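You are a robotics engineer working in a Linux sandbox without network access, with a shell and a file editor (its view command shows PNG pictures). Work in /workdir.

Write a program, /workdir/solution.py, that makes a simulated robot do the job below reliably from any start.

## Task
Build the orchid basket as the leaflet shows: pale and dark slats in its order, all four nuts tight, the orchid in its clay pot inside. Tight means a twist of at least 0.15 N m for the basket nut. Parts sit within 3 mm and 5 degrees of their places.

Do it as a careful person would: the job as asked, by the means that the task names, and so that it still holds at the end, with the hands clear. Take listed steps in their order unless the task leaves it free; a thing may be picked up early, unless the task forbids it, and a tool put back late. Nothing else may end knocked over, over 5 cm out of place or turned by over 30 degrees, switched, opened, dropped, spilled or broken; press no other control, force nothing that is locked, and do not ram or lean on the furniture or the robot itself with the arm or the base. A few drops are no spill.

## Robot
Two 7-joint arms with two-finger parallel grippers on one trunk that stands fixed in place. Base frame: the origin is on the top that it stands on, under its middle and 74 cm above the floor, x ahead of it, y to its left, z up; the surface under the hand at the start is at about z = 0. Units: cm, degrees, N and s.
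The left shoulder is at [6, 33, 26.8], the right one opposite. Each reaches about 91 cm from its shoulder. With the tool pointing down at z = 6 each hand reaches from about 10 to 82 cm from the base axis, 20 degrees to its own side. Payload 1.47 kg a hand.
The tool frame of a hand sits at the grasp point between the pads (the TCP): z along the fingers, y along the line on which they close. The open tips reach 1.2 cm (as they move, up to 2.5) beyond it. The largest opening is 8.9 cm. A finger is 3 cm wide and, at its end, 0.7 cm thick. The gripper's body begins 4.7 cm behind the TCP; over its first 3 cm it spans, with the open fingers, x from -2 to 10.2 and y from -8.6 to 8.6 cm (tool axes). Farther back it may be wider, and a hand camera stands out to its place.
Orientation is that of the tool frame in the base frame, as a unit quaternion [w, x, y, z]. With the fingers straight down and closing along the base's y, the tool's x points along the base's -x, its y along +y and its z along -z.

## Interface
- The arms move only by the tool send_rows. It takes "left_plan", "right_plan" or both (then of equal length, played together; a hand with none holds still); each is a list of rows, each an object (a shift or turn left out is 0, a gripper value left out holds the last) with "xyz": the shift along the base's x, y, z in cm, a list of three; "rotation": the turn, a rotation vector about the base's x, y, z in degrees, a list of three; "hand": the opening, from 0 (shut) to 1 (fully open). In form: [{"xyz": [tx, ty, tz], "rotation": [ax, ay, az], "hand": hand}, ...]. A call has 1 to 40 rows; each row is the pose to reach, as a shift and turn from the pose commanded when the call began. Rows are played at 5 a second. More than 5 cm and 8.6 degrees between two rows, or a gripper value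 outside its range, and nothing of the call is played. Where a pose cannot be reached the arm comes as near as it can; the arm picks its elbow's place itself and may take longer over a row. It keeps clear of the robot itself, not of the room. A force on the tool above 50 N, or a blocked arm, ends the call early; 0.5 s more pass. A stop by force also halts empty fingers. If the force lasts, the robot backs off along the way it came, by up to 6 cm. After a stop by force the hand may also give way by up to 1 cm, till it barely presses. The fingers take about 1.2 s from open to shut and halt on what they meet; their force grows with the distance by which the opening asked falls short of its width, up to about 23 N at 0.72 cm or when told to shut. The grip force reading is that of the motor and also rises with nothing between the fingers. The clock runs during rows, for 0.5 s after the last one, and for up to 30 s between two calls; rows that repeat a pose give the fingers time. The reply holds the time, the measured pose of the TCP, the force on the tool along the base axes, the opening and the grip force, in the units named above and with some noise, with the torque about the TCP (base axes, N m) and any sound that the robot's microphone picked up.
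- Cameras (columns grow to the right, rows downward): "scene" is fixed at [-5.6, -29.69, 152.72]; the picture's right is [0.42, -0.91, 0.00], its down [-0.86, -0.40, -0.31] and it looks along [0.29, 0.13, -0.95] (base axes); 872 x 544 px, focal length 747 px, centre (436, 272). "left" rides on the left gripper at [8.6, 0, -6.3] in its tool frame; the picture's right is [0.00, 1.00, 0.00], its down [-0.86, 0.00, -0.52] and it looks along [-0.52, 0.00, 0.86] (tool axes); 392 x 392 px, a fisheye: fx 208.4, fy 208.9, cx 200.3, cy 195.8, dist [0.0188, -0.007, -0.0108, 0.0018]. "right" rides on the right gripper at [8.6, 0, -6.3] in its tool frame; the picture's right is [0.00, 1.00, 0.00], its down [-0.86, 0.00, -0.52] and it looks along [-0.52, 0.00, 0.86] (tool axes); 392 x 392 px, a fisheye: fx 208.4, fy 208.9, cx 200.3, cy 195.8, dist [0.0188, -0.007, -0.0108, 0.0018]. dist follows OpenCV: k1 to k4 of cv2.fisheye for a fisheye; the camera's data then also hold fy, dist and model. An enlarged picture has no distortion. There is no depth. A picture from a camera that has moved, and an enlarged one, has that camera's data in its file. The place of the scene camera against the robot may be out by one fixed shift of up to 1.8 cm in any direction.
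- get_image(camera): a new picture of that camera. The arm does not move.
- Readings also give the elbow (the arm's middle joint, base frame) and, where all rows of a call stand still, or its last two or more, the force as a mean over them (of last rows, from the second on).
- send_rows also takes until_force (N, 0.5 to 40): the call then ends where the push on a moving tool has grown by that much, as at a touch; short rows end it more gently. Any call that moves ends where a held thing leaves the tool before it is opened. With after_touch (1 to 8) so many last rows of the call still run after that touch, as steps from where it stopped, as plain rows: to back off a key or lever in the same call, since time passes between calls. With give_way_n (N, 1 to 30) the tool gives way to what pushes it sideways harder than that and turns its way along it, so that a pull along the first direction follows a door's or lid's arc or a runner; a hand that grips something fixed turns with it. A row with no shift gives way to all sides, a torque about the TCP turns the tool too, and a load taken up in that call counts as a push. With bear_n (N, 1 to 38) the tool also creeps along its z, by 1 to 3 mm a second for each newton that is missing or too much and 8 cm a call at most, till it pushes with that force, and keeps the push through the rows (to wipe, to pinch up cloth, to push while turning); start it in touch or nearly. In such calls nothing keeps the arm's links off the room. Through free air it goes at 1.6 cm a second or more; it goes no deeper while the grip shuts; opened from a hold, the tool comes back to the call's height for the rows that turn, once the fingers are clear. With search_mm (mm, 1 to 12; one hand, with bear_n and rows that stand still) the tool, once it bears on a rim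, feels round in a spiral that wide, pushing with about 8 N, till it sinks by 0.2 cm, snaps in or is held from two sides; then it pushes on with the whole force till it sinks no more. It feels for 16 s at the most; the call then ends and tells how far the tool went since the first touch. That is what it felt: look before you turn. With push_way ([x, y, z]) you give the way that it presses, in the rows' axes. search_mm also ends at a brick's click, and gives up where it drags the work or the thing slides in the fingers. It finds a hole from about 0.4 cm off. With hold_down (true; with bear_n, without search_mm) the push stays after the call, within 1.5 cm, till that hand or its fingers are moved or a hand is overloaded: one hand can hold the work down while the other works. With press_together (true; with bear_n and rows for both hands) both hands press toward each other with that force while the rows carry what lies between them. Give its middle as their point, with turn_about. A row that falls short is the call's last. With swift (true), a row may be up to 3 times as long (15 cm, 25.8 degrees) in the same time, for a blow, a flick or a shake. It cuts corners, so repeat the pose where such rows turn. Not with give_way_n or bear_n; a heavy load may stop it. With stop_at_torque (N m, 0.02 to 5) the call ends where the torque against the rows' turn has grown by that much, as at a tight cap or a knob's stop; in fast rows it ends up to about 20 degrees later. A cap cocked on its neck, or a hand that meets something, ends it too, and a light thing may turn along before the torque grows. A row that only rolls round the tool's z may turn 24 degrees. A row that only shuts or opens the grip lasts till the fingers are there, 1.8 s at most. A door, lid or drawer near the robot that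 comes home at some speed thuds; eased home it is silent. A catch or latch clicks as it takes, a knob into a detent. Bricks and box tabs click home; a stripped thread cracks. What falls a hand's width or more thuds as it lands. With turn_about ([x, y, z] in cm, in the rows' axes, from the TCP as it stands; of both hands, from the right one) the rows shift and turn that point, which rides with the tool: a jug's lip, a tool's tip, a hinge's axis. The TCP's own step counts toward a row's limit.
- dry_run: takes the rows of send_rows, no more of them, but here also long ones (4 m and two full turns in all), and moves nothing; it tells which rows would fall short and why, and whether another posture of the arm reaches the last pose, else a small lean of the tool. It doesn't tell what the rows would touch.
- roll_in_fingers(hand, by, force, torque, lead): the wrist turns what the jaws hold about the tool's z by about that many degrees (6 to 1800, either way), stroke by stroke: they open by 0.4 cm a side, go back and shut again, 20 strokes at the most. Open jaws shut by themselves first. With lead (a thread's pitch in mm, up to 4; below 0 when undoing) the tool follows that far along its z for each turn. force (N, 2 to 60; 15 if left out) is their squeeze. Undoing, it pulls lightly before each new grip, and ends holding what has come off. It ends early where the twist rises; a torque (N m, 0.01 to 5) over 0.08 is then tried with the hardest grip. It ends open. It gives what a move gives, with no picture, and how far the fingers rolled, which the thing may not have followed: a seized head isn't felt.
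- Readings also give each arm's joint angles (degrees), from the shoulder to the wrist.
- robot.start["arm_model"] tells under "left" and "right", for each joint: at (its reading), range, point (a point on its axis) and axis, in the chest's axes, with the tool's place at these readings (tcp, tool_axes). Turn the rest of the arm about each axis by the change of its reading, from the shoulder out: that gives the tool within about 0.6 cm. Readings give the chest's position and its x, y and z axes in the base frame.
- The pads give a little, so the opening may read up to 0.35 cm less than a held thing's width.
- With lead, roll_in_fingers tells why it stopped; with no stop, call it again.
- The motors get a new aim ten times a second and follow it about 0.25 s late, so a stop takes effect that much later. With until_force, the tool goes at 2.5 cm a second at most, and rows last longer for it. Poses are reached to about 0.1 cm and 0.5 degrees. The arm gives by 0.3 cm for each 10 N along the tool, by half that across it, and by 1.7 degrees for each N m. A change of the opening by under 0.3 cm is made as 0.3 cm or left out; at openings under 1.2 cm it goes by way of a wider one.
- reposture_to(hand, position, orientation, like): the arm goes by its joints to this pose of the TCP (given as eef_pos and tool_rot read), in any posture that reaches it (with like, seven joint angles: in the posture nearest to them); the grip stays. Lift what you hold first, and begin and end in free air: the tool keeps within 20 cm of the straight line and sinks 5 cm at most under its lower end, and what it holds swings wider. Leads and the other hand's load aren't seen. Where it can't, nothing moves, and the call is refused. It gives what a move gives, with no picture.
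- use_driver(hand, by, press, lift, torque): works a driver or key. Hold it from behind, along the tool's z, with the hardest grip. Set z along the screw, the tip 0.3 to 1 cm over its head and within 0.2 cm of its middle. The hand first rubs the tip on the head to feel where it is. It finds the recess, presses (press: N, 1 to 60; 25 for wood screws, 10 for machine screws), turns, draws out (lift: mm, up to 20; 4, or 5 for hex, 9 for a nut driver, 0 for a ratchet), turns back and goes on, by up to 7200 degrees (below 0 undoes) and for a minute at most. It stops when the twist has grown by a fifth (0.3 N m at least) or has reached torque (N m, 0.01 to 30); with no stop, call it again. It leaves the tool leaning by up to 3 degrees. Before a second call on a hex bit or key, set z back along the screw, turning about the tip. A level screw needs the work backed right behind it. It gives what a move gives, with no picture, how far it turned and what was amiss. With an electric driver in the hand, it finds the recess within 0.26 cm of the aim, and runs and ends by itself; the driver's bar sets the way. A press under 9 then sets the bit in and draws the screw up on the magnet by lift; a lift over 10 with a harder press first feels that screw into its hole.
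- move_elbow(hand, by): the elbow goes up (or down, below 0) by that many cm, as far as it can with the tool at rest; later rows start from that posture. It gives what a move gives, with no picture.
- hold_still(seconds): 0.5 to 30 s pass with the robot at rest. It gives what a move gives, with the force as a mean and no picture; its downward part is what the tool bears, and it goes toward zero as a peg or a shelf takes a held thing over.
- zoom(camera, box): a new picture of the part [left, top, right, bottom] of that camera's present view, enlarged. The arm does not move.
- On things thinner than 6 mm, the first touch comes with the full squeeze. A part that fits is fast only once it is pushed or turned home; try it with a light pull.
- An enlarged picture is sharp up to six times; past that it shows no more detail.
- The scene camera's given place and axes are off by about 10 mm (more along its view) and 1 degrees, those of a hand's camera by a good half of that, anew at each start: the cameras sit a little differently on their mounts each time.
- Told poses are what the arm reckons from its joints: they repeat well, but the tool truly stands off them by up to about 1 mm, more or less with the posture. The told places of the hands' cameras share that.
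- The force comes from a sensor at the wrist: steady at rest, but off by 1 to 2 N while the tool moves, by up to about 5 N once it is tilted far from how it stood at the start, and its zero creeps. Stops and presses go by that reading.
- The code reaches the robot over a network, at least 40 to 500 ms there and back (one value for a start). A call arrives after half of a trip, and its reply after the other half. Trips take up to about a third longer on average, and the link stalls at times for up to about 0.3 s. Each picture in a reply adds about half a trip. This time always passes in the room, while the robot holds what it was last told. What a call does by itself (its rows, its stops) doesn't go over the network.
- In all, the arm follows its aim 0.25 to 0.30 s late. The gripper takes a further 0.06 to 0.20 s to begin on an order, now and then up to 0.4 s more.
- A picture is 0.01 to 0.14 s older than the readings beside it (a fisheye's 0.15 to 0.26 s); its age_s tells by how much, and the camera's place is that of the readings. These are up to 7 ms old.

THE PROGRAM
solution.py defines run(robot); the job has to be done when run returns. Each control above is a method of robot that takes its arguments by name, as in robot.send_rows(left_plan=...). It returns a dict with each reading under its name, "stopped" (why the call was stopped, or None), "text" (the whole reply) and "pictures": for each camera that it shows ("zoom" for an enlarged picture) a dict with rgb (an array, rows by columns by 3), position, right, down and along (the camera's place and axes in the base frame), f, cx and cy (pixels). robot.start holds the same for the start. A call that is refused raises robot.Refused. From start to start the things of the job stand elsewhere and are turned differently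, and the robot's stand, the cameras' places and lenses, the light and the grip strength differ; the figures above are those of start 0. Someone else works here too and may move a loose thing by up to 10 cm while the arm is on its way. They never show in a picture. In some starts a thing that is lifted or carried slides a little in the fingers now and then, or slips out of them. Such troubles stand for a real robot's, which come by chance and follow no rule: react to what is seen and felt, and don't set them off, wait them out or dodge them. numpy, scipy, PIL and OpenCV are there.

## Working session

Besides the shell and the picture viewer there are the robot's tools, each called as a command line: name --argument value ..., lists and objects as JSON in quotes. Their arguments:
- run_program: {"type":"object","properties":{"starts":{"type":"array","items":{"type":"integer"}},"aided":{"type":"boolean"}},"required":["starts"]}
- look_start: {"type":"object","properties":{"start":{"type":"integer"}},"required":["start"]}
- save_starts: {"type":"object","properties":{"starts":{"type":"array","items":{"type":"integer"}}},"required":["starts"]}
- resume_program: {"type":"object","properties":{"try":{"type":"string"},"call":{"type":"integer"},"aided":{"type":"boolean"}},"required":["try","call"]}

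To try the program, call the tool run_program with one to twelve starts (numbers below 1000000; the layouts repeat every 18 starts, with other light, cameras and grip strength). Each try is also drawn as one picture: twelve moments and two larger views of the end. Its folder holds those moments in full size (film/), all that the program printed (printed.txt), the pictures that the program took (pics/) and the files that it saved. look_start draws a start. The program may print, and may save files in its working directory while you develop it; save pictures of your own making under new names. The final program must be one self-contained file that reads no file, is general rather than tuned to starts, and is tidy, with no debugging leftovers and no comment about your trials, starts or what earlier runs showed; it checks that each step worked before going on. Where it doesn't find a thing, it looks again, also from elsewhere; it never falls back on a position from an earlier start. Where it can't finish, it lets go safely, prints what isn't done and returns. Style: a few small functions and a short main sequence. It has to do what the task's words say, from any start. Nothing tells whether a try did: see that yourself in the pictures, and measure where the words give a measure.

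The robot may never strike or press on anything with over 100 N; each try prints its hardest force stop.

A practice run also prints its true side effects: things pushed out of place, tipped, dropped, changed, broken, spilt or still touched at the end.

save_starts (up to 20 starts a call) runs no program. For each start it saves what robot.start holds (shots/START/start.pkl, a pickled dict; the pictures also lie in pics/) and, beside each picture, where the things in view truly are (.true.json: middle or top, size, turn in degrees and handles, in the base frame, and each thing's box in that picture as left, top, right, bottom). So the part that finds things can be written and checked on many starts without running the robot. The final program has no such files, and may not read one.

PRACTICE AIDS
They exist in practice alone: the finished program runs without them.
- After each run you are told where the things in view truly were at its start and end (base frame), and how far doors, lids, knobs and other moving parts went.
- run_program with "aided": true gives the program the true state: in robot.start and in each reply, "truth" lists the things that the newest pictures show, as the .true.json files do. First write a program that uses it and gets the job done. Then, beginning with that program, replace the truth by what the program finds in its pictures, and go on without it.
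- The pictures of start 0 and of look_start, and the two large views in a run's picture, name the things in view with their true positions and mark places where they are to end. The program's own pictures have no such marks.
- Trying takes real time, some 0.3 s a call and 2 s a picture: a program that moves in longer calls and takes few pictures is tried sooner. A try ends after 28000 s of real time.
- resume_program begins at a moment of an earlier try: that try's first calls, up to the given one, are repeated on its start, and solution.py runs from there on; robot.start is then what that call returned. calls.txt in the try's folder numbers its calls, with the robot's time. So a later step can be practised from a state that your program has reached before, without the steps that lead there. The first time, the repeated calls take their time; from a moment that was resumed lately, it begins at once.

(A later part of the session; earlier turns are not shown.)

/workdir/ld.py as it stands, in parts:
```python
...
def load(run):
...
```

```bash
cd /workdir; cat > replay.py <<'E'
# replays a dev run's replies through final.py and reports where the calls differ
import pickle,sys,numpy as np,ld,time
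run=sys.argv[1]; start=run.split('start')[1]
C=pickle.load(open(f'runs/{run}/calls.pkl','rb')); L={l['n']:l for l in ld.load(run)}
class R:
    class Refused(Exception): pass
    def __init__(s): s.start=pickle.load(open(f'shots/{start}/start.pkl','rb')); s.k=0; s.pre=2; s.bad=0
    def __getattr__(s,name):
        def f(**kw):
            if s.pre: s.pre-=1; return dict(stopped=None,pictures={kw['camera']:s.start['pictures'][kw['camera']]})
            c=C[s.k]; s.k+=1
            if c['name']!=name: print('DIVERGES at',c['n'],c['name'],name); raise SystemExit
            for k,v in kw.items():
                w=c['kw'][k]
                if k.endswith('_plan'): v=[x for y in v[-1].values() for x in np.ravel(y)]; w=[x for y in w[1].values() for x in np.ravel(y)]
                if (v!=w if isinstance(v,str) else np.shape(v)!=np.shape(w) or not np.allclose(v,w,atol=.01)):
                    s.bad+=1
                    if s.bad<6: print('differs',c['n'],name,k,v,w)
            r=dict(c['r'],pictures={})
            if c['n'] in L: r['pictures']={'zoom' if name=='zoom' else kw['camera']:L[c['n']]}
            return r
        return f
import final
r=R(); t=time.time(); final.run(r); print('calls',r.k,'of',len(C),'differences',r.bad,'time',round(time.time()-t))
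E
(timeout 560 python3 replay.py 026_start80 > o1.txt 2>&1 &) ; timeout 560 python3 replay.py 026_start77 > o2.txt 2>&1; sleep 5; cat o1.txt o2.txt | cut -c1-250
```

```text
differs 795 send_rows left_plan [np.float64(0.09550561797752809)] [np.float64(0.11235955056179775)]
The basket is built.
calls 812 of 813 differences 1 time 164
differs 779 send_rows left_plan [np.float64(0.09550561797752809)] [np.float64(0.11235955056179775)]
The basket is built.
calls 796 of 797 differences 1 time 183
```

```bash
cd /workdir; python3 fin.py; cp final.py final_v1.py
```

```text
unused globals set()
gap shadows {'b', 'a'}
box shadows {'b', 'a'}
1546 lines; long: [(773, 129), (1028, 129)]
```

run_program --starts '[90,91,92,94,96,97,98,101,103,105,106,107]'

```text
start 90: the program ran to its end; ended at 2200 s after 737 calls; force stops 0; side effects: none; picture: runs/030_start90/film.png
truly, at the start (base frame, cm): basket floor middle [36.0, -13.0, 5.7], turned -90.0 degrees; clay pot middle [44.6, 3.3, 3.8], turned -12.0 degrees; orchid middle [53.6, 20.1, 10.5], turned -62.0 degrees; pale basket slat middle [23.9, 0.2, 0.6], turned -13.0 degrees; pale basket slat middle [29.7, 7.2, 0.6], turned -3.0 degrees; pale basket slat middle [31.7, 13.2, 0.6], turned -178.0 degrees; pale basket slat middle [22.6, 37.9, 0.6], turned -85.0 degrees; dark basket slat middle [26.3, -26.7, 0.6], turned 2.0 degrees; dark basket slat middle [49.1, -15.1, 0.6], turned 96.0 degrees; dark basket slat middle [21.8, -37.8, 0.6], turned 30.0 degrees; dark basket slat middle [34.0, -65.4, 0.6], turned -147.0 degrees; pale basket slat middle [33.6, 18.9, 0.6], turned 3.0 degrees; pale basket slat middle [35.4, 25.3, 0.6], turned -6.0 degrees; pale basket slat middle [58.0, -45.5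, 0.6], turned -65.0 degrees; pale basket slat middle [34.2, -57.3, 0.6], turned 1.0 degrees; dark basket slat middle [40.7, -42.6, 0.6], turned -60.0 degrees
truly, at the end (base frame, cm): basket floor middle [36.0, -13.1, 5.7], turned -90.0 degrees; clay pot middle [36.1, -13.1, 5.5], turned -13.0 degrees; orchid middle [36.0, -11.5, 12.2], turned -90.0 degrees; pale basket slat middle [30.0, -13.1, 2.3], turned -90.0 degrees; pale basket slat middle [35.9, -7.0, 3.5], turned 0.0 degrees; pale basket slat middle [35.9, -7.2, 8.3], turned 0.0 degrees; pale basket slat middle [36.0, -19.1, 8.3], turned -180.0 degrees; dark basket slat middle [30.0, -13.1, 4.7], turned 90.0 degrees; dark basket slat middle [42.0, -13.2, 4.7], turned 91.0 degrees; dark basket slat middle [41.9, -13.2, 9.5], turned 90.0 degrees; dark basket slat middle [30.0, -13.1, 9.5], turned -90.0 degrees; pale basket slat middle [29.9, -13.2, 7.1], turned -90.0 degrees; pale basket slat middle [41.9, -13.1, 7.1], turned -90.0 degrees; pale basket slat middle [35.9, -19.1, 3.5], turned 0.0 degrees; pale basket slat middle [42.0, -13.0, 2.3], turned 90.0 degrees; dark basket slat middle [36.1, -7.1, 5.9], turned 0.0 degrees
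The basket is built.

start 91: the program ran to its end; ended at 1961 s after 716 calls; force stops 0; side effects: none; picture: runs/030_start91/film.png
truly, at the start (base frame, cm): basket floor middle [26.9, -17.0, 5.7], turned 14.0 degrees; clay pot middle [51.9, 3.7, 3.8], turned 79.0 degrees; orchid middle [49.2, 17.7, 10.5], turned -92.0 degrees; pale basket slat middle [36.7, -3.6, 0.6], turned -1.0 degrees; pale basket slat middle [35.3, 1.8, 0.6], turned 2.0 degrees; pale basket slat middle [47.6, -9.8, 0.6], turned 1.0 degrees; pale basket slat middle [45.6, 35.9, 0.6], turned 163.0 degrees; dark basket slat middle [30.2, -29.7, 0.6], turned 0.0 degrees; dark basket slat middle [28.5, -36.7, 0.6], turned 11.0 degrees; dark basket slat middle [34.1, -45.4, 0.6], turned 5.0 degrees; dark basket slat middle [53.1, -32.7, 0.6], turned 105.0 degrees; pale basket slat middle [38.4, 29.2, 0.6], turned 7.0 degrees; pale basket slat middle [26.6, 19.1, 0.6], turned 1.0 degrees; pale basket slat middle [16.7, -64.7, 0.6], turned -125.0 degrees; pale basket slat middle [37.1, -68.5, 0.6], turned 143.0 degrees; dark basket slat middle [42.2, -53.4, 0.6], turned 9.0 degrees
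truly, at the end (base frame, cm): basket floor middle [27.3, -17.5, 5.7], turned 6.0 degrees; clay pot middle [27.4, -17.5, 5.5], turned 174.0 degrees; orchid middle [49.2, 17.7, 10.5], turned -92.0 degrees; pale basket slat middle [28.0, -23.4, 2.3], turned 6.0 degrees; pale basket slat middle [33.3, -17.0, 3.5], turned -85.0 degrees; pale basket slat middle [21.3, -18.0, 3.5], turned -85.0 degrees; pale basket slat middle [33.3, -17.0, 8.3], turned 96.0 degrees; dark basket slat middle [28.0, -23.5, 4.7], turned 5.0 degrees; dark basket slat middle [27.9, -23.6, 9.5], turned 5.0 degrees; dark basket slat middle [33.3, -16.9, 5.9], turned 96.0 degrees; dark basket slat middle [21.4, -18.1, 5.9], turned -85.0 degrees; pale basket slat middle [26.7, -11.6, 7.1], turned 5.0 degrees; pale basket slat middle [21.3, -18.2, 8.3], turned -84.0 degrees; pale basket slat middle [27.9, -23.5, 7.1], turned 6.0 degrees; pale basket slat middle [26.7, -11.6, 2.3], turned -174.0 degrees; dark basket slat middle [26.7, -11.6, 4.7], turned 5.0 degrees
Stopped: no nut part could be picked up. Not done: tighten the nuts, plant the orchid.

start 92: the program ran to its end; ended at 2113 s after 733 calls; force stops 0; side effects: none; picture: runs/030_start92/film.png
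truly, at the start (base frame, cm): basket floor middle [31.3, -9.7, 5.7], turned 83.0 degrees; clay pot middle [49.0, -7.9, 3.8], turned -107.0 degrees; orchid middle [50.9, 18.0, 10.5], turned -74.0 degrees; pale basket slat middle [19.7, 4.3, 0.6], turned -14.0 degrees; pale basket slat middle [41.6, 7.0, 0.6], turned -177.0 degrees; pale basket slat middle [30.9, 12.2, 0.6], turned -177.0 degrees; pale basket slat middle [28.2, 16.3, 0.6], turned 1.0 degrees; dark basket slat middle [57.6, -42.4, 0.6], turned 170.0 degrees; dark basket slat middle [31.2, -34.0, 0.6], turned -17.0 degrees; dark basket slat middle [35.6, -23.8, 0.6], turned 12.0 degrees; dark basket slat middle [34.7, -44.8, 0.6], turned 0.0 degrees; pale basket slat middle [21.1, 26.7, 0.6], turned -156.0 degrees; pale basket slat middle [40.7, 39.5, 0.6], turned 177.0 degrees; pale basket slat middle [38.5, -51.3, 0.6], turned 11.0 degrees; pale basket slat middle [31.6, -56.7, 0.6], turned 0.0 degrees; dark basket slat middle [22.1, -63.1, 0.6], turned 12.0 degrees
truly, at the end (base frame, cm): basket floor middle [31.1, -9.9, 5.7], turned 84.0 degrees; clay pot middle [31.2, -9.9, 5.5], turned -82.0 degrees; orchid middle [31.2, -8.3, 12.2], turned -96.0 degrees; pale basket slat middle [30.5, -15.9, 3.5], turned -6.0 degrees; pale basket slat middle [37.1, -10.5, 7.1], turned 85.0 degrees; pale basket slat middle [25.1, -9.4, 7.1], turned 84.0 degrees; pale basket slat middle [31.7, -4.0, 8.3], turned -5.0 degrees; dark basket slat middle [31.8, -4.0, 5.9], turned 175.0 degrees; dark basket slat middle [37.0, -10.5, 9.5], turned 84.0 degrees; dark basket slat middle [37.1, -10.4, 4.7], turned 85.0 degrees; dark basket slat middle [25.2, -9.3, 4.7], turned 85.0 degrees; pale basket slat middle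 [30.5, -16.0, 8.3], turned 174.0 degrees; pale basket slat middle [25.1, -9.3, 2.3], turned 85.0 degrees; pale basket slat middle [37.0, -10.5, 2.3], turned 84.0 degrees; pale basket slat middle [31.6, -3.9, 3.5], turned -5.0 degrees; dark basket slat middle [30.6, -15.9, 5.9], turned -5.0 degrees
The basket is built.

start 94: the program ran to its end; ended at 2475 s after 826 calls; force stops 0; side effects: none; picture: runs/030_start94/film.png
truly, at the start (base frame, cm): basket floor middle [19.0, -15.7, 5.7], turned 119.0 degrees; clay pot middle [43.8, 3.1, 3.8], turned 56.0 degrees; orchid middle [44.9, 16.7, 10.5], turned -109.0 degrees; pale basket slat middle [29.8, 0.2, 0.6], turned 7.0 degrees; pale basket slat middle [28.9, 7.1, 0.6], turned 2.0 degrees; pale basket slat middle [25.8, 11.9, 0.6], turned 1.0 degrees; pale basket slat middle [21.7, 16.2, 0.6], turned -5.0 degrees; dark basket slat middle [37.5, -20.8, 0.6], turned -95.0 degrees; dark basket slat middle [28.4, -35.8, 0.6], turned -3.0 degrees; dark basket slat middle [49.0, -35.7, 0.6], turned 178.0 degrees; dark basket slat middle [22.1, -41.4, 0.6], turned -1.0 degrees; pale basket slat middle [18.3, 22.3, 0.6], turned -2.0 degrees; pale basket slat middle [24.2, 35.6, 0.6], turned 150.0 degrees; pale basket slat middle [33.5, -51.8, 0.6], turned 3.0 degrees; pale basket slat middle [22.1, -60.8, 0.6], turned 168.0 degrees; dark basket slat middle [30.0, -46.0, 0.6], turned -6.0 degrees
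truly, at the end (base frame, cm): basket floor middle [21.1, -12.5, 5.7], turned 132.0 degrees; clay pot middle [21.1, -12.5, 5.5], turned -141.0 degrees; orchid middle [20.0, -11.4, 12.2], turned -46.0 degrees; pale basket slat middle [25.6, -8.4, 2.3], turned -47.0 degrees; pale basket slat middle [16.7, -16.4, 2.3], turned -47.0 degrees; pale basket slat middle [25.5, -8.5, 7.1], turned -48.0 degrees; pale basket slat middle [16.7, -16.5, 7.1], turned 132.0 degrees; dark basket slat middle [17.1, -8.2, 5.9], turned -138.0 degrees; dark basket slat middle [25.5, -8.4, 9.5], turned 132.0 degrees; dark basket slat middle [16.6, -16.5, 4.7], turned 133.0 degrees; dark basket slat middle [16.7, -16.5, 9.5], turned 133.0 degrees; pale basket slat middle [25.1, -16.9, 8.3], turned 42.0 degrees; pale basket slat middle [17.1, -8.2, 8.3], turned -138.0 degrees; pale basket slat middle [17.0, -8.1, 3.5], turned 43.0 degrees; pale basket slat middle [25.2, -16.9, 3.5], turned -138.0 degrees; dark basket slat middle [25.1, -16.9, 5.9], turned 42.0 degrees
The basket is built.

start 96: the program ran to its end; ended at 2076 s after 714 calls; force stops 0; side effects: none; picture: runs/030_start96/film.png
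truly, at the start (base frame, cm): basket floor middle [36.0, -13.0, 5.7], turned -90.0 degrees; clay pot middle [48.1, 4.3, 3.8], turned -51.0 degrees; orchid middle [49.0, 19.2, 10.5], turned -89.0 degrees; pale basket slat middle [28.0, -0.2, 0.6], turned -7.0 degrees; pale basket slat middle [32.5, 5.4, 0.6], turned 3.0 degrees; pale basket slat middle [24.1, 10.6, 0.6], turned 7.0 degrees; pale basket slat middle [26.9, 17.8, 0.6], turned 20.0 degrees; dark basket slat middle [40.3, -31.5, 0.6], turned 4.0 degrees; dark basket slat middle [20.4, -18.1, 0.6], turned 67.0 degrees; dark basket slat middle [32.3, -38.4, 0.6], turned 7.0 degrees; dark basket slat middle [34.0, -46.7, 0.6], turned 11.0 degrees; pale basket slat middle [34.2, 31.0, 0.6], turned 177.0 degrees; pale basket slat middle [31.5, 25.5, 0.6], turned 8.0 degrees; pale basket slat middle [32.0, -53.1, 0.6], turned 1.0 degrees; pale basket slat middle [28.1, -61.2, 0.6], turned 10.0 degrees; dark basket slat middle [46.0, -45.6, 0.6], turned 83.0 degrees
truly, at the end (base frame, cm): basket floor middle [35.6, -13.2, 5.7], turned -89.0 degrees; clay pot middle [35.7, -13.3, 5.5], turned -18.0 degrees; orchid middle [35.5, -11.7, 12.2], turned -90.0 degrees; pale basket slat middle [41.6, -13.1, 2.3], turned 91.0 degrees; pale basket slat middle [29.6, -13.2, 2.3], turned -88.0 degrees; pale basket slat middle [35.5, -7.3, 8.3], turned 1.0 degrees; pale basket slat middle [35.7, -19.2, 8.3], turned 1.0 degrees; dark basket slat middle [41.6, -13.1, 4.7], turned 91.0 degrees; dark basket slat middle [29.7, -13.3, 9.5], turned 91.0 degrees; dark basket slat middle [35.8, -19.2, 5.9], turned 1.0 degrees; dark basket slat middle [29.7, -13.3, 4.7], turned 91.0 degrees; pale basket slat middle [29.6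, -13.4, 7.1], turned 92.0 degrees; pale basket slat middle [41.6, -13.1, 7.1], turned -89.0 degrees; pale basket slat middle [35.6, -7.1, 3.5], turned 1.0 degrees; pale basket slat middle [35.8, -19.2, 3.5], turned 1.0 degrees; dark basket slat middle [35.6, -7.3, 5.9], turned -179.0 degrees
The basket is built.

start 97: the program ran to its end; ended at 2206 s after 680 calls; force stops 0; side effects: none; picture: runs/030_start97/film.png
truly, at the start (base frame, cm): basket floor middle [31.5, 23.4, 5.7], turned 106.0 degrees; clay pot middle [30.1, 44.0, 3.8], turned 173.0 degrees; orchid middle [45.0, 53.5, 10.5], turned -90.0 degrees; pale basket slat middle [20.4, 37.4, 0.6], turned 4.0 degrees; pale basket slat middle [57.4, 56.9, 0.6], turned -67.0 degrees; pale basket slat middle [49.0, 33.1, 0.6], turned 89.0 degrees; pale basket slat middle [26.6, 51.0, 0.6], turned 1.0 degrees; dark basket slat middle [25.9, 8.4, 0.6], turned -10.0 degrees; dark basket slat middle [23.9, 2.7, 0.6], turned -2.0 degrees; dark basket slat middle [29.0, -2.0, 0.6], turned -1.0 degrees; dark basket slat middle [29.0, -7.0, 0.6], turned 1.0 degrees; pale basket slat middle [32.4, 74.1, 0.6], turned 156.0 degrees; pale basket slat middle [30.6, 61.3, 0.6], turned 152.0 degrees; pale basket slat middle [35.0, -14.2, 0.6], turned 162.0 degrees; pale basket slat middle [37.3, -30.9, 0.6], turned -160.0 degrees; dark basket slat middle [12.3, -12.2, 0.6], turned 0.0 degrees
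truly, at the end (base frame, cm): basket floor middle [30.7, 23.5, 5.7], turned 93.0 degrees; clay pot middle [30.8, 23.4, 5.5], turned 85.0 degrees; orchid middle [30.7, 24.8, 12.2], turned -88.0 degrees; pale basket slat middle [31.1, 17.5, 8.3], turned 4.0 degrees; pale basket slat middle [24.8, 23.1, 7.1], turned 94.0 degrees; pale basket slat middle [30.4, 29.5, 8.3], turned 3.0 degrees; pale basket slat middle [24.7, 23.2, 2.3], turned -87.0 degrees; dark basket slat middle [36.6, 23.9, 4.7], turned -87.0 degrees; dark basket slat middle [30.5, 29.4, 5.9], turned 3.0 degrees; dark basket slat middle [24.7, 23.2, 4.7], turned -87.0 degrees; dark basket slat middle [36.6, 23.9, 9.5], turned 93.0 degrees; pale basket slat middle [30.5, 29.4, 3.5], turned -177.0 degrees; pale basket slat middle [36.7, 23.8, 2.3], turned -86.0 degrees; pale basket slat middle [36.8, 23.9, 7.1], turned -87.0 degrees; pale basket slat middle [31.1, 17.5, 3.5], turned -177.0 degrees; dark basket slat middle [24.8, 23.2, 9.5], turned -87.0 degrees
The basket is built.

start 98: the program ran to its end; ended at 2163 s after 772 calls; force stops 0; side effects: none; picture: runs/030_start98/film.png
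truly, at the start (base frame, cm): basket floor middle [18.5, -11.9, 5.7], turned -92.0 degrees; clay pot middle [43.8, 6.7, 3.8], turned -90.0 degrees; orchid middle [45.1, 19.9, 10.5], turned -81.0 degrees; pale basket slat middle [25.2, 1.1, 0.6], turned -9.0 degrees; pale basket slat middle [30.1, 6.6, 0.6], turned 2.0 degrees; pale basket slat middle [26.2, 11.3, 0.6], turned -3.0 degrees; pale basket slat middle [19.7, 36.4, 0.6], turned -10.0 degrees; dark basket slat middle [36.3, -17.3, 0.6], turned -4.0 degrees; dark basket slat middle [32.4, -27.5, 0.6], turned 155.0 degrees; dark basket slat middle [46.8, -51.6, 0.6], turned -162.0 degrees; dark basket slat middle [31.6, -40.1, 0.6], turned 18.0 degrees; pale basket slat middle [29.3, 19.7, 0.6], turned 11.0 degrees; pale basket slat middle [28.1, 25.6, 0.6], turned 4.0 degrees; pale basket slat middle [24.6, -51.9, 0.6], turned -1.0 degrees; pale basket slat middle [24.3, -65.5, 0.6], turned -34.0 degrees; dark basket slat middle [28.0, -46.5, 0.6], turned 3.0 degrees
truly, at the end (base frame, cm): basket floor middle [20.6, -10.5, 5.7], turned -111.0 degrees; clay pot middle [20.7, -10.4, 5.5], turned -74.0 degrees; orchid middle [21.2, -9.2, 12.2], turned -108.0 degrees; pale basket slat middle [26.2, -12.5, 2.3], turned -111.0 degrees; pale basket slat middle [18.6, -16.1, 3.5], turned 160.0 degrees; pale basket slat middle [15.0, -8.4, 7.1], turned 69.0 degrees; pale basket slat middle [18.5, -16.1, 8.3], turned -20.0 degrees; dark basket slat middle [15.1, -8.4, 4.7], turned 70.0 degrees; dark basket slat middle [22.8, -4.9, 5.9], turned 160.0 degrees; dark basket slat middle [26.3, -12.5, 4.7], turned -110.0 degrees; dark basket slat middle [18.5, -16.1, 5.9], turned -20.0 degrees; pale basket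 slat middle [22.7, -4.9, 3.5], turned -20.0 degrees; pale basket slat middle [22.7, -4.9, 8.3], turned -21.0 degrees; pale basket slat middle [26.2, -12.6, 7.1], turned 70.0 degrees; pale basket slat middle [15.0, -8.4, 2.3], turned 70.0 degrees; dark basket slat middle [26.3, -12.5, 9.5], turned 69.0 degrees
The basket is built.

start 101: the program ran to its end; ended at 1961 s after 672 calls; force stops 0; side effects: none; picture: runs/030_start101/film.png
truly, at the start (base frame, cm): basket floor middle [35.1, -19.2, 5.7], turned 75.0 degrees; clay pot middle [50.8, -12.2, 3.8], turned -29.0 degrees; orchid middle [50.1, 14.8, 10.5], turned -95.0 degrees; pale basket slat middle [35.6, -6.4, 0.6], turned -1.0 degrees; pale basket slat middle [30.0, -1.0, 0.6], turned 173.0 degrees; pale basket slat middle [34.1, 4.3, 0.6], turned 0.0 degrees; pale basket slat middle [26.7, 12.1, 0.6], turned 0.0 degrees; dark basket slat middle [34.0, -32.0, 0.6], turned -1.0 degrees; dark basket slat middle [29.9, -41.0, 0.6], turned -14.0 degrees; dark basket slat middle [53.3, -35.3, 0.6], turned -82.0 degrees; dark basket slat middle [34.7, -46.7, 0.6], turned 1.0 degrees; pale basket slat middle [36.2, 17.2, 0.6], turned 1.0 degrees; pale basket slat middle [37.8, 22.7, 0.6], turned -7.0 degrees; pale basket slat middle [32.0, -60.7, 0.6], turned -4.0 degrees; pale basket slat middle [34.8, -67.4, 0.6], turned 162.0 degrees; dark basket slat middle [33.7, -51.0, 0.6], turned -3.0 degrees
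truly, at the end (base frame, cm): basket floor middle [34.8, -19.1, 5.7], turned 73.0 degrees; clay pot middle [34.9, -19.2, 5.5], turned -47.0 degrees; orchid middle [35.2, -17.7, 12.2], turned -108.0 degrees; pale basket slat middle [40.5, -20.8, 2.3], turned 72.0 degrees; pale basket slat middle [29.1, -17.3, 2.3], turned -107.0 degrees; pale basket slat middle [40.6, -20.8, 7.1], turned 73.0 degrees; pale basket slat middle [36.6, -13.4, 8.3], turned -17.0 degrees; dark basket slat middle [40.5, -20.9, 4.7], turned 73.0 degrees; dark basket slat middle [29.1, -17.4, 4.7], turned 73.0 degrees; dark basket slat middle [36.6, -13.4, 5.9], turned -17.0 degrees; dark basket slat middle [40.5, -20.9, 9.5], turned 73.0 degrees; pale basket slat middle [33.0, -24.9, 8.3], turned -17.0 degrees; pale basket slat middle [29.1, -17.4, 7.1], turned -107.0 degrees; pale basket slat middle [33.1, -24.7, 3.5], turned -17.0 degrees; pale basket slat middle [36.6, -13.4, 3.5], turned 163.0 degrees; dark basket slat middle [33.1, -24.9, 5.9], turned -17.0 degrees
The basket is built.

start 103: the program ran to its end; ended at 2070 s after 713 calls; force stops 0; side effects: none; picture: runs/030_start103/film.png
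truly, at the start (base frame, cm): basket floor middle [25.9, -10.7, 5.7], turned 176.0 degrees; clay pot middle [44.4, -3.6, 3.8], turned -13.0 degrees; orchid middle [55.2, 22.5, 10.5], turned -66.0 degrees; pale basket slat middle [36.9, 5.6, 0.6], turned -12.0 degrees; pale basket slat middle [34.1, 11.6, 0.6], turned 3.0 degrees; pale basket slat middle [34.0, 16.0, 0.6], turned -1.0 degrees; pale basket slat middle [34.3, 21.2, 0.6], turned -5.0 degrees; dark basket slat middle [29.0, -25.7, 0.6], turned 161.0 degrees; dark basket slat middle [47.4, -24.7, 0.6], turned -78.0 degrees; dark basket slat middle [32.5, -32.8, 0.6], turned 1.0 degrees; dark basket slat middle [33.4, -37.2, 0.6], turned -2.0 degrees; pale basket slat middle [24.9, 28.2, 0.6], turned -15.0 degrees; pale basket slat middle [23.5, 38.4, 0.6], turned 157.0 degrees; pale basket slat middle [26.4, -47.2, 0.6], turned -180.0 degrees; pale basket slat middle [27.6, -60.0, 0.6], turned 80.0 degrees; dark basket slat middle [32.9, -43.0, 0.6], turned -4.0 degrees
truly, at the end (base frame, cm): basket floor middle [25.3, -10.6, 5.7], turned 171.0 degrees; clay pot middle [25.4, -10.5, 5.5], turned 7.0 degrees; orchid middle [24.0, -10.4, 12.2], turned -10.0 degrees; pale basket slat middle [26.3, -4.5, 2.3], turned -9.0 degrees; pale basket slat middle [24.4, -16.5, 7.1], turned -9.0 degrees; pale basket slat middle [26.2, -4.7, 7.1], turned -9.0 degrees; pale basket slat middle [31.2, -11.5, 3.5], turned -99.0 degrees; dark basket slat middle [26.2, -4.7, 4.7], turned 172.0 degrees; dark basket slat middle [19.5, -9.6, 5.9], turned -99.0 degrees; dark basket slat middle [26.2, -4.7, 9.5], turned -9.0 degrees; dark basket slat middle [31.2, -11.5, 5.9], turned 81.0 degrees; pale basket slat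 middle [19.5, -9.6, 8.3], turned -99.0 degrees; pale basket slat middle [31.3, -11.5, 8.3], turned 81.0 degrees; pale basket slat middle [19.5, -9.6, 3.5], turned -99.0 degrees; pale basket slat middle [24.5, -16.4, 2.3], turned 171.0 degrees; dark basket slat middle [24.5, -16.5, 4.7], turned -9.0 degrees
The basket is built.

start 105: the program ran to its end; ended at 1973 s after 680 calls; force stops 0; side effects: none; picture: runs/030_start105/film.png
truly, at the start (base frame, cm): basket floor middle [34.2, -10.0, 5.7], turned -89.0 degrees; clay pot middle [51.8, -14.8, 3.8], turned -106.0 degrees; orchid middle [52.0, 22.8, 10.5], turned -80.0 degrees; pale basket slat middle [45.1, 2.8, 0.6], turned -5.0 degrees; pale basket slat middle [23.3, 12.1, 0.6], turned -169.0 degrees; pale basket slat middle [29.9, 26.5, 0.6], turned -4.0 degrees; pale basket slat middle [22.1, 18.2, 0.6], turned -1.0 degrees; dark basket slat middle [29.6, -22.7, 0.6], turned -2.0 degrees; dark basket slat middle [32.2, -27.2, 0.6], turned 4.0 degrees; dark basket slat middle [31.9, -31.6, 0.6], turned 1.0 degrees; dark basket slat middle [32.7, -36.5, 0.6], turned 7.0 degrees; pale basket slat middle [57.6, 38.4, 0.6], turned 13.0 degrees; pale basket slat middle [36.6, 35.7, 0.6], turned 15.0 degrees; pale basket slat middle [20.8, -45.3, 0.6], turned 151.0 degrees; pale basket slat middle [28.9, -60.1, 0.6], turned -27.0 degrees; dark basket slat middle [59.5, -43.2, 0.6], turned 94.0 degrees
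truly, at the end (base frame, cm): basket floor middle [33.6, -10.8, 5.7], turned -92.0 degrees; clay pot middle [33.8, -10.8, 5.5], turned -108.0 degrees; orchid middle [33.6, -9.3, 12.2], turned -91.0 degrees; pale basket slat middle [39.6, -11.0, 2.3], turned 88.0 degrees; pale basket slat middle [33.5, -16.8, 3.5], turned 178.0 degrees; pale basket slat middle [39.6, -11.1, 7.1], turned -91.0 degrees; pale basket slat middle [33.8, -4.9, 8.3], turned -2.0 degrees; dark basket slat middle [39.6, -10.9, 4.7], turned 88.0 degrees; dark basket slat middle [39.5, -11.1, 9.5], turned 88.0 degrees; dark basket slat middle [27.6, -10.6, 9.5], turned 87.0 degrees; dark basket slat middle [33.5, -16.8, 5.9], turned -2.0 degrees; pale basket slat middle [27.6, -10.6, 7.1], turned -91.0 degrees; pale basket slat middle [33.9, -4.9, 3.5], turned -1.0 degrees; pale basket slat middle [33.5, -16.8, 8.3], turned 177.0 degrees; pale basket slat middle [27.6, -10.7, 2.3], turned 88.0 degrees; dark basket slat middle [33.9, -4.8, 5.9], turned 178.0 degrees
The basket is built.

start 106: the program ran to its end; ended at 2146 s after 680 calls; force stops 0; side effects: none; picture: runs/030_start106/film.png
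truly, at the start (base frame, cm): basket floor middle [34.0, -11.4, 5.7], turned 1.0 degrees; clay pot middle [59.7, 15.5, 3.8], turned 107.0 degrees; orchid middle [49.6, 16.8, 10.5], turned -81.0 degrees; pale basket slat middle [40.3, 1.2, 0.6], turned 7.0 degrees; pale basket slat middle [31.7, 6.8, 0.6], turned -3.0 degrees; pale basket slat middle [32.4, 11.7, 0.6], turned -1.0 degrees; pale basket slat middle [34.6, 16.1, 0.6], turned -3.0 degrees; dark basket slat middle [52.3, -17.9, 0.6], turned -117.0 degrees; dark basket slat middle [21.2, -27.5, 0.6], turned -11.0 degrees; dark basket slat middle [34.7, -34.4, 0.6], turned -1.0 degrees; dark basket slat middle [54.5, -44.5, 0.6], turned 102.0 degrees; pale basket slat middle [34.3, 25.2, 0.6], turned -4.0 degrees; pale basket slat middle [45.8, 34.2, 0.6], turned 41.0 degrees; pale basket slat middle [32.2, -54.5, 0.6], turned -3.0 degrees; pale basket slat middle [32.7, -65.2, 0.6], turned -66.0 degrees; dark basket slat middle [29.8, -43.7, 0.6], turned 11.0 degrees
truly, at the end (base frame, cm): basket floor middle [32.0, -11.6, 5.7], turned -8.0 degrees; clay pot middle [32.0, -11.7, 5.5], turned 128.0 degrees; orchid middle [30.5, -11.4, 12.2], turned -9.0 degrees; pale basket slat middle [31.2, -17.5, 2.3], turned -8.0 degrees; pale basket slat middle [31.1, -17.5, 7.1], turned -8.0 degrees; pale basket slat middle [32.9, -5.8, 7.1], turned -8.0 degrees; pale basket slat middle [37.9, -12.5, 8.3], turned -98.0 degrees; dark basket slat middle [32.9, -5.7, 4.7], turned 172.0 degrees; dark basket slat middle [31.1, -17.6, 9.5], turned -8.0 degrees; dark basket slat middle [31.1, -17.6, 4.7], turned -8.0 degrees; dark basket slat middle [26.1, -10.8, 5.9], turned -99.0 degrees; pale basket slat middle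 [26.1, -10.9, 8.3], turned -98.0 degrees; pale basket slat middle [26.0, -10.7, 3.5], turned -98.0 degrees; pale basket slat middle [38.0, -12.4, 3.5], turned 81.0 degrees; pale basket slat middle [32.9, -5.7, 2.3], turned -8.0 degrees; dark basket slat middle [38.0, -12.4, 5.9], turned 82.0 degrees
The basket is built.

start 107: the program ran to its end; ended at 2287 s after 748 calls; force stops 0; side effects: none; picture: runs/030_start107/film.png
truly, at the start (base frame, cm): basket floor middle [31.9, 22.9, 5.7], turned 165.0 degrees; clay pot middle [47.5, 27.6, 3.8], turned -88.0 degrees; orchid middle [46.6, 53.5, 10.5], turned -98.0 degrees; pale basket slat middle [31.0, 35.6, 0.6], turned 1.0 degrees; pale basket slat middle [39.8, 42.1, 0.6], turned 1.0 degrees; pale basket slat middle [29.0, 46.0, 0.6], turned -1.0 degrees; pale basket slat middle [22.5, 49.6, 0.6], turned 0.0 degrees; dark basket slat middle [25.8, 7.5, 0.6], turned 5.0 degrees; dark basket slat middle [25.5, 2.4, 0.6], turned -5.0 degrees; dark basket slat middle [26.6, -2.6, 0.6], turned -2.0 degrees; dark basket slat middle [31.7, -6.8, 0.6], turned 1.0 degrees; pale basket slat middle [17.8, 57.8, 0.6], turned -8.0 degrees; pale basket slat middle [19.5, 74.6, 0.6], turned 157.0 degrees; pale basket slat middle [21.8, -29.5, 0.6], turned 47.0 degrees; pale basket slat middle [28.4, -19.2, 0.6], turned -175.0 degrees; dark basket slat middle [18.5, -11.8, 0.6], turned -7.0 degrees
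truly, at the end (base frame, cm): basket floor middle [30.5, 23.4, 5.7], turned 161.0 degrees; clay pot middle [30.6, 23.3, 5.5], turned -133.0 degrees; orchid middle [29.3, 23.8, 12.2], turned -19.0 degrees; pale basket slat middle [32.5, 29.1, 2.3], turned -19.0 degrees; pale basket slat middle [24.8, 25.3, 8.3], turned -109.0 degrees; pale basket slat middle [32.4, 29.0, 7.1], turned -19.0 degrees; pale basket slat middle [28.5, 17.7, 7.1], turned -19.0 degrees; dark basket slat middle [28.6, 17.6, 4.7], turned -19.0 degrees; dark basket slat middle [24.8, 25.3, 5.9], turned -109.0 degrees; dark basket slat middle [32.5, 29.1, 9.5], turned -19.0 degrees; dark basket slat middle [28.6, 17.7, 9.5], turned -19.0 degrees; pale basket slat middle [24.8, 25.3, 3.5], turned -109.0 degrees; pale basket slat middle [28.5, 17.6, 2.3], turned -19.0 degrees; pale basket slat middle [36.1, 21.5, 8.3], turned -109.0 degrees; pale basket slat middle [36.2, 21.5, 3.5], turned -109.0 degrees; dark basket slat middle [36.2, 21.5, 5.9], turned 71.0 degrees
The basket is built.
```

```bash
cd /workdir; ls runs/030_start91; ls runs/030_start91/pics | grep png | tail -60 | tr '\n' ' '; grep -n roll runs/030_start91/calls.txt | tr '\n' ';'; cat tile.py
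```

```text
calls.txt
film
film.png
pics
printed.txt
solution.py
611_zoom.png 614_right.png 615_zoom.png 632_right.png 633_zoom.png 635_right.png 636_zoom.png 638_right.png 646_right.png 649_right.png 650_zoom.png 653_right.png 665_right.png 666_zoom.png 669_right.png 670_zoom.png 688_right.png 689_zoom.png 691_right.png 692_zoom.png 694_right.png 703_right.png 705_right.png 706_zoom.png 708_right.png 709_zoom.png 711_right.png 712_zoom.png 714_right.png 715_zoom.png 717_right.png 718_zoom.png 721_right.png 722_zoom.png 724_right.png 725_zoom.png 729_left.png 731_left.png 733_left.png 735_left.png 739_right.png 741_right.png 743_right.png 746_right.png 748_right.png 750_right.png 752_right.png 753_zoom.png 755_right.png 756_zoom.png 762_left.png 763_zoom.png 766_left.png 767_zoom.png 773_right.png 774_zoom.png 776_right.png 777_zoom.png 779_right.png 780_zoom.png 526:526 1049.7 s roll_in_fingers;527:527 1078.3 s roll_in_fingers;528:528 1107.0 s roll_in_fingers;529:529 1136.2 s roll_in_fingers;530:530 1164.9 s roll_in_fingers;531:531 1193.8 s roll_in_fingers;532:532 1208.4 s roll_in_fingers;533:533 1220.1 s roll_in_fingers;561:561 1286.4 s roll_in_fingers;562:562 1314.2 s roll_in_fingers;563:563 1342.1 s roll_in_fingers;564:564 1369.6 s roll_in_fingers;565:565 1398.2 s roll_in_fingers;566:566 1426.4 s roll_in_fingers;567:567 1449.1 s roll_in_fingers;568:568 1461.1 s roll_in_fingers;613:613 1576.1 s roll_in_fingers;614:614 1604.0 s roll_in_fingers;615:615 1632.2 s roll_in_fingers;616:616 1660.3 s roll_in_fingers;617:617 1688.1 s roll_in_fingers;618:618 1716.0 s roll_in_fingers;619:619 1737.9 s roll_in_fingers;620:620 1761.3 s roll_in_fingers;import sys,cv2,numpy as np
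def tile(files,out,cols=3,scale=1.0,label=True):
    ims=[]
    for f in files:
        im=cv2.imread(f) if isinstance(f,str) else f
        if scale!=1: im=cv2.resize(im,None,fx=scale,fy=scale,interpolation=cv2.INTER_CUBIC if scale>1 else cv2.INTER_AREA)
        im=im.copy()
        if label and isinstance(f,str): cv2.putText(im,f.split('/')[-1][:-4],(3,12),0,0.4,(0,0,255),1)
        ims.append(im)
    h=max(i.shape[0] for i in ims); w=max(i.shape[1] for i in ims)
    rows=(len(ims)+cols-1)//cols
    M=np.zeros((rows*h,cols*w,3),np.uint8)
    for k,i in enumerate(ims): M[k//cols*h:k//cols*h+i.shape[0],k%cols*w:k%cols*w+i.shape[1]]=i
    cv2.imwrite(out,M)
if __name__=='__main__':
    tile(sys.argv[3:],'v/t.png',int(sys.argv[1]),float(sys.argv[2]))
```

View /workdir/runs/030_start91/film.png

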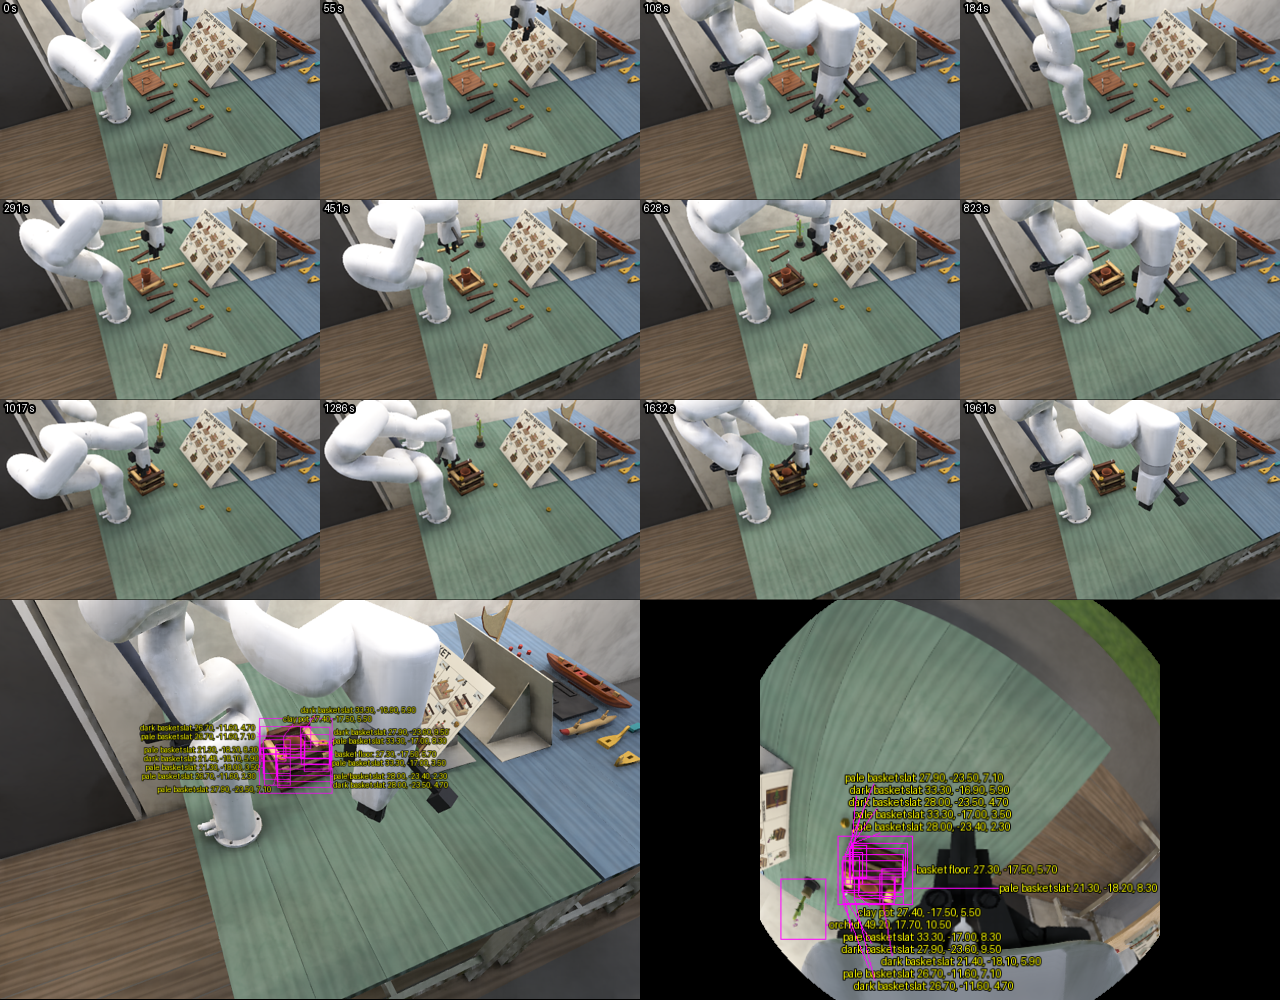

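```bash
cd /workdir; P=runs/030_start91/pics; python3 tile.py 5 0.8 $(for n in 635_right 636_zoom 638_right 646_right 649_right 650_zoom 653_right 694_right 703_right 705_right 706_zoom 708_right 709_zoom 711_right 712_zoom 752_right 753_zoom 762_left 763_zoom 780_zoom; do echo $P/$n.png; done); sed -n '570,660p' runs/030_start91/calls.txt | awk '{printf "%s:%s:%s ", $1,$2,substr($4,1,6)}'; cat $P/705_right.json | cut -c1-600
```

```text
570:1464.1:repost 571:1464.3:get_im 572:1464.7:zoom 573:1466.7:repost 574:1466.9:get_im 575:1469.6:zoom 576:1476.8:send_r 577:1476.9:get_im 578:1478.5:send_r 579:1481.7:send_r 580:1483.4:send_r 581:1484.9:send_r 582:1485.8:send_r 583:1487.5:send_r 584:1488.8:send_r 585:1488.9:get_im 586:1493.8:repost 587:1495.3:repost 588:1495.5:get_im 589:1498.8:zoom 590:1500.7:send_r 591:1507.7:send_r 592:1507.8:get_im 593:1509.5:send_r 594:1510.8:send_r 595:1512.1:send_r 596:1515.2:send_r 597:1516.9:send_r 598:1518.4:send_r 599:1519.4:send_r 600:1521.5:send_r 601:1523.9:repost 602:1525.6:repost 603:1525.8:get_im 604:1526.2:zoom 605:1528.5:repost 606:1533.0:send_r 607:1533.2:get_im 608:1534.0:zoom 609:1536.6:send_r 610:1537.9:send_r 611:1539.5:send_r 612:1556.8:send_r 613:1576.1:roll_i 614:1604.0:roll_i 615:1632.2:roll_i 616:1660.3:roll_i 617:1688.1:roll_i 618:1716.0:roll_i 619:1737.9:roll_i 620:1761.3:roll_i 621:1763.1:send_r 622:1764.5:repost 623:1767.1:repost 624:1767.3:get_im 625:1767.7:zoom 626:1769.6:repost 627:1769.8:get_im 628:1772.3:zoom 629:1779.6:send_r 630:1779.8:get_im 631:1781.2:send_r 632:1782.5:send_r 633:1785.6:send_r 634:1787.3:send_r 635:1788.6:send_r 636:1789.5:send_r 637:1791.4:send_r 638:1792.5:send_r 639:1792.8:get_im 640:1797.2:repost 641:1797.3:get_im 642:1799.7:zoom 643:1804.2:repost 644:1804.4:get_im 645:1807.2:zoom 646:1812.1:repost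 647:1812.3:get_im 648:1815.0:zoom 649:1818.8:repost 650:1819.0:get_im 651:1821.8:zoom 652:1824.6:repost 653:1824.7:get_im 654:1829.0:zoom 655:1831.0:repost 656:1831.2:get_im 657:1834.0:zoom 658:1836.8:repost 659:1837.0:get_im 660:1839.9:zoom {"position": [44.23, -36.26, 31.34], "right": [-0.8664, -0.4993, -0.0025], "down": [-0.4282, 0.7404, 0.5181], "along": [-0.2568, 0.4499, -0.8553], "f": 208.4, "cx": 200.3, "cy": 195.8, "fy": 208.9, "dist": [0.0188, -0.007, -0.0108, 0.0018], "model": "fisheye", "age_s": 0.19}
```

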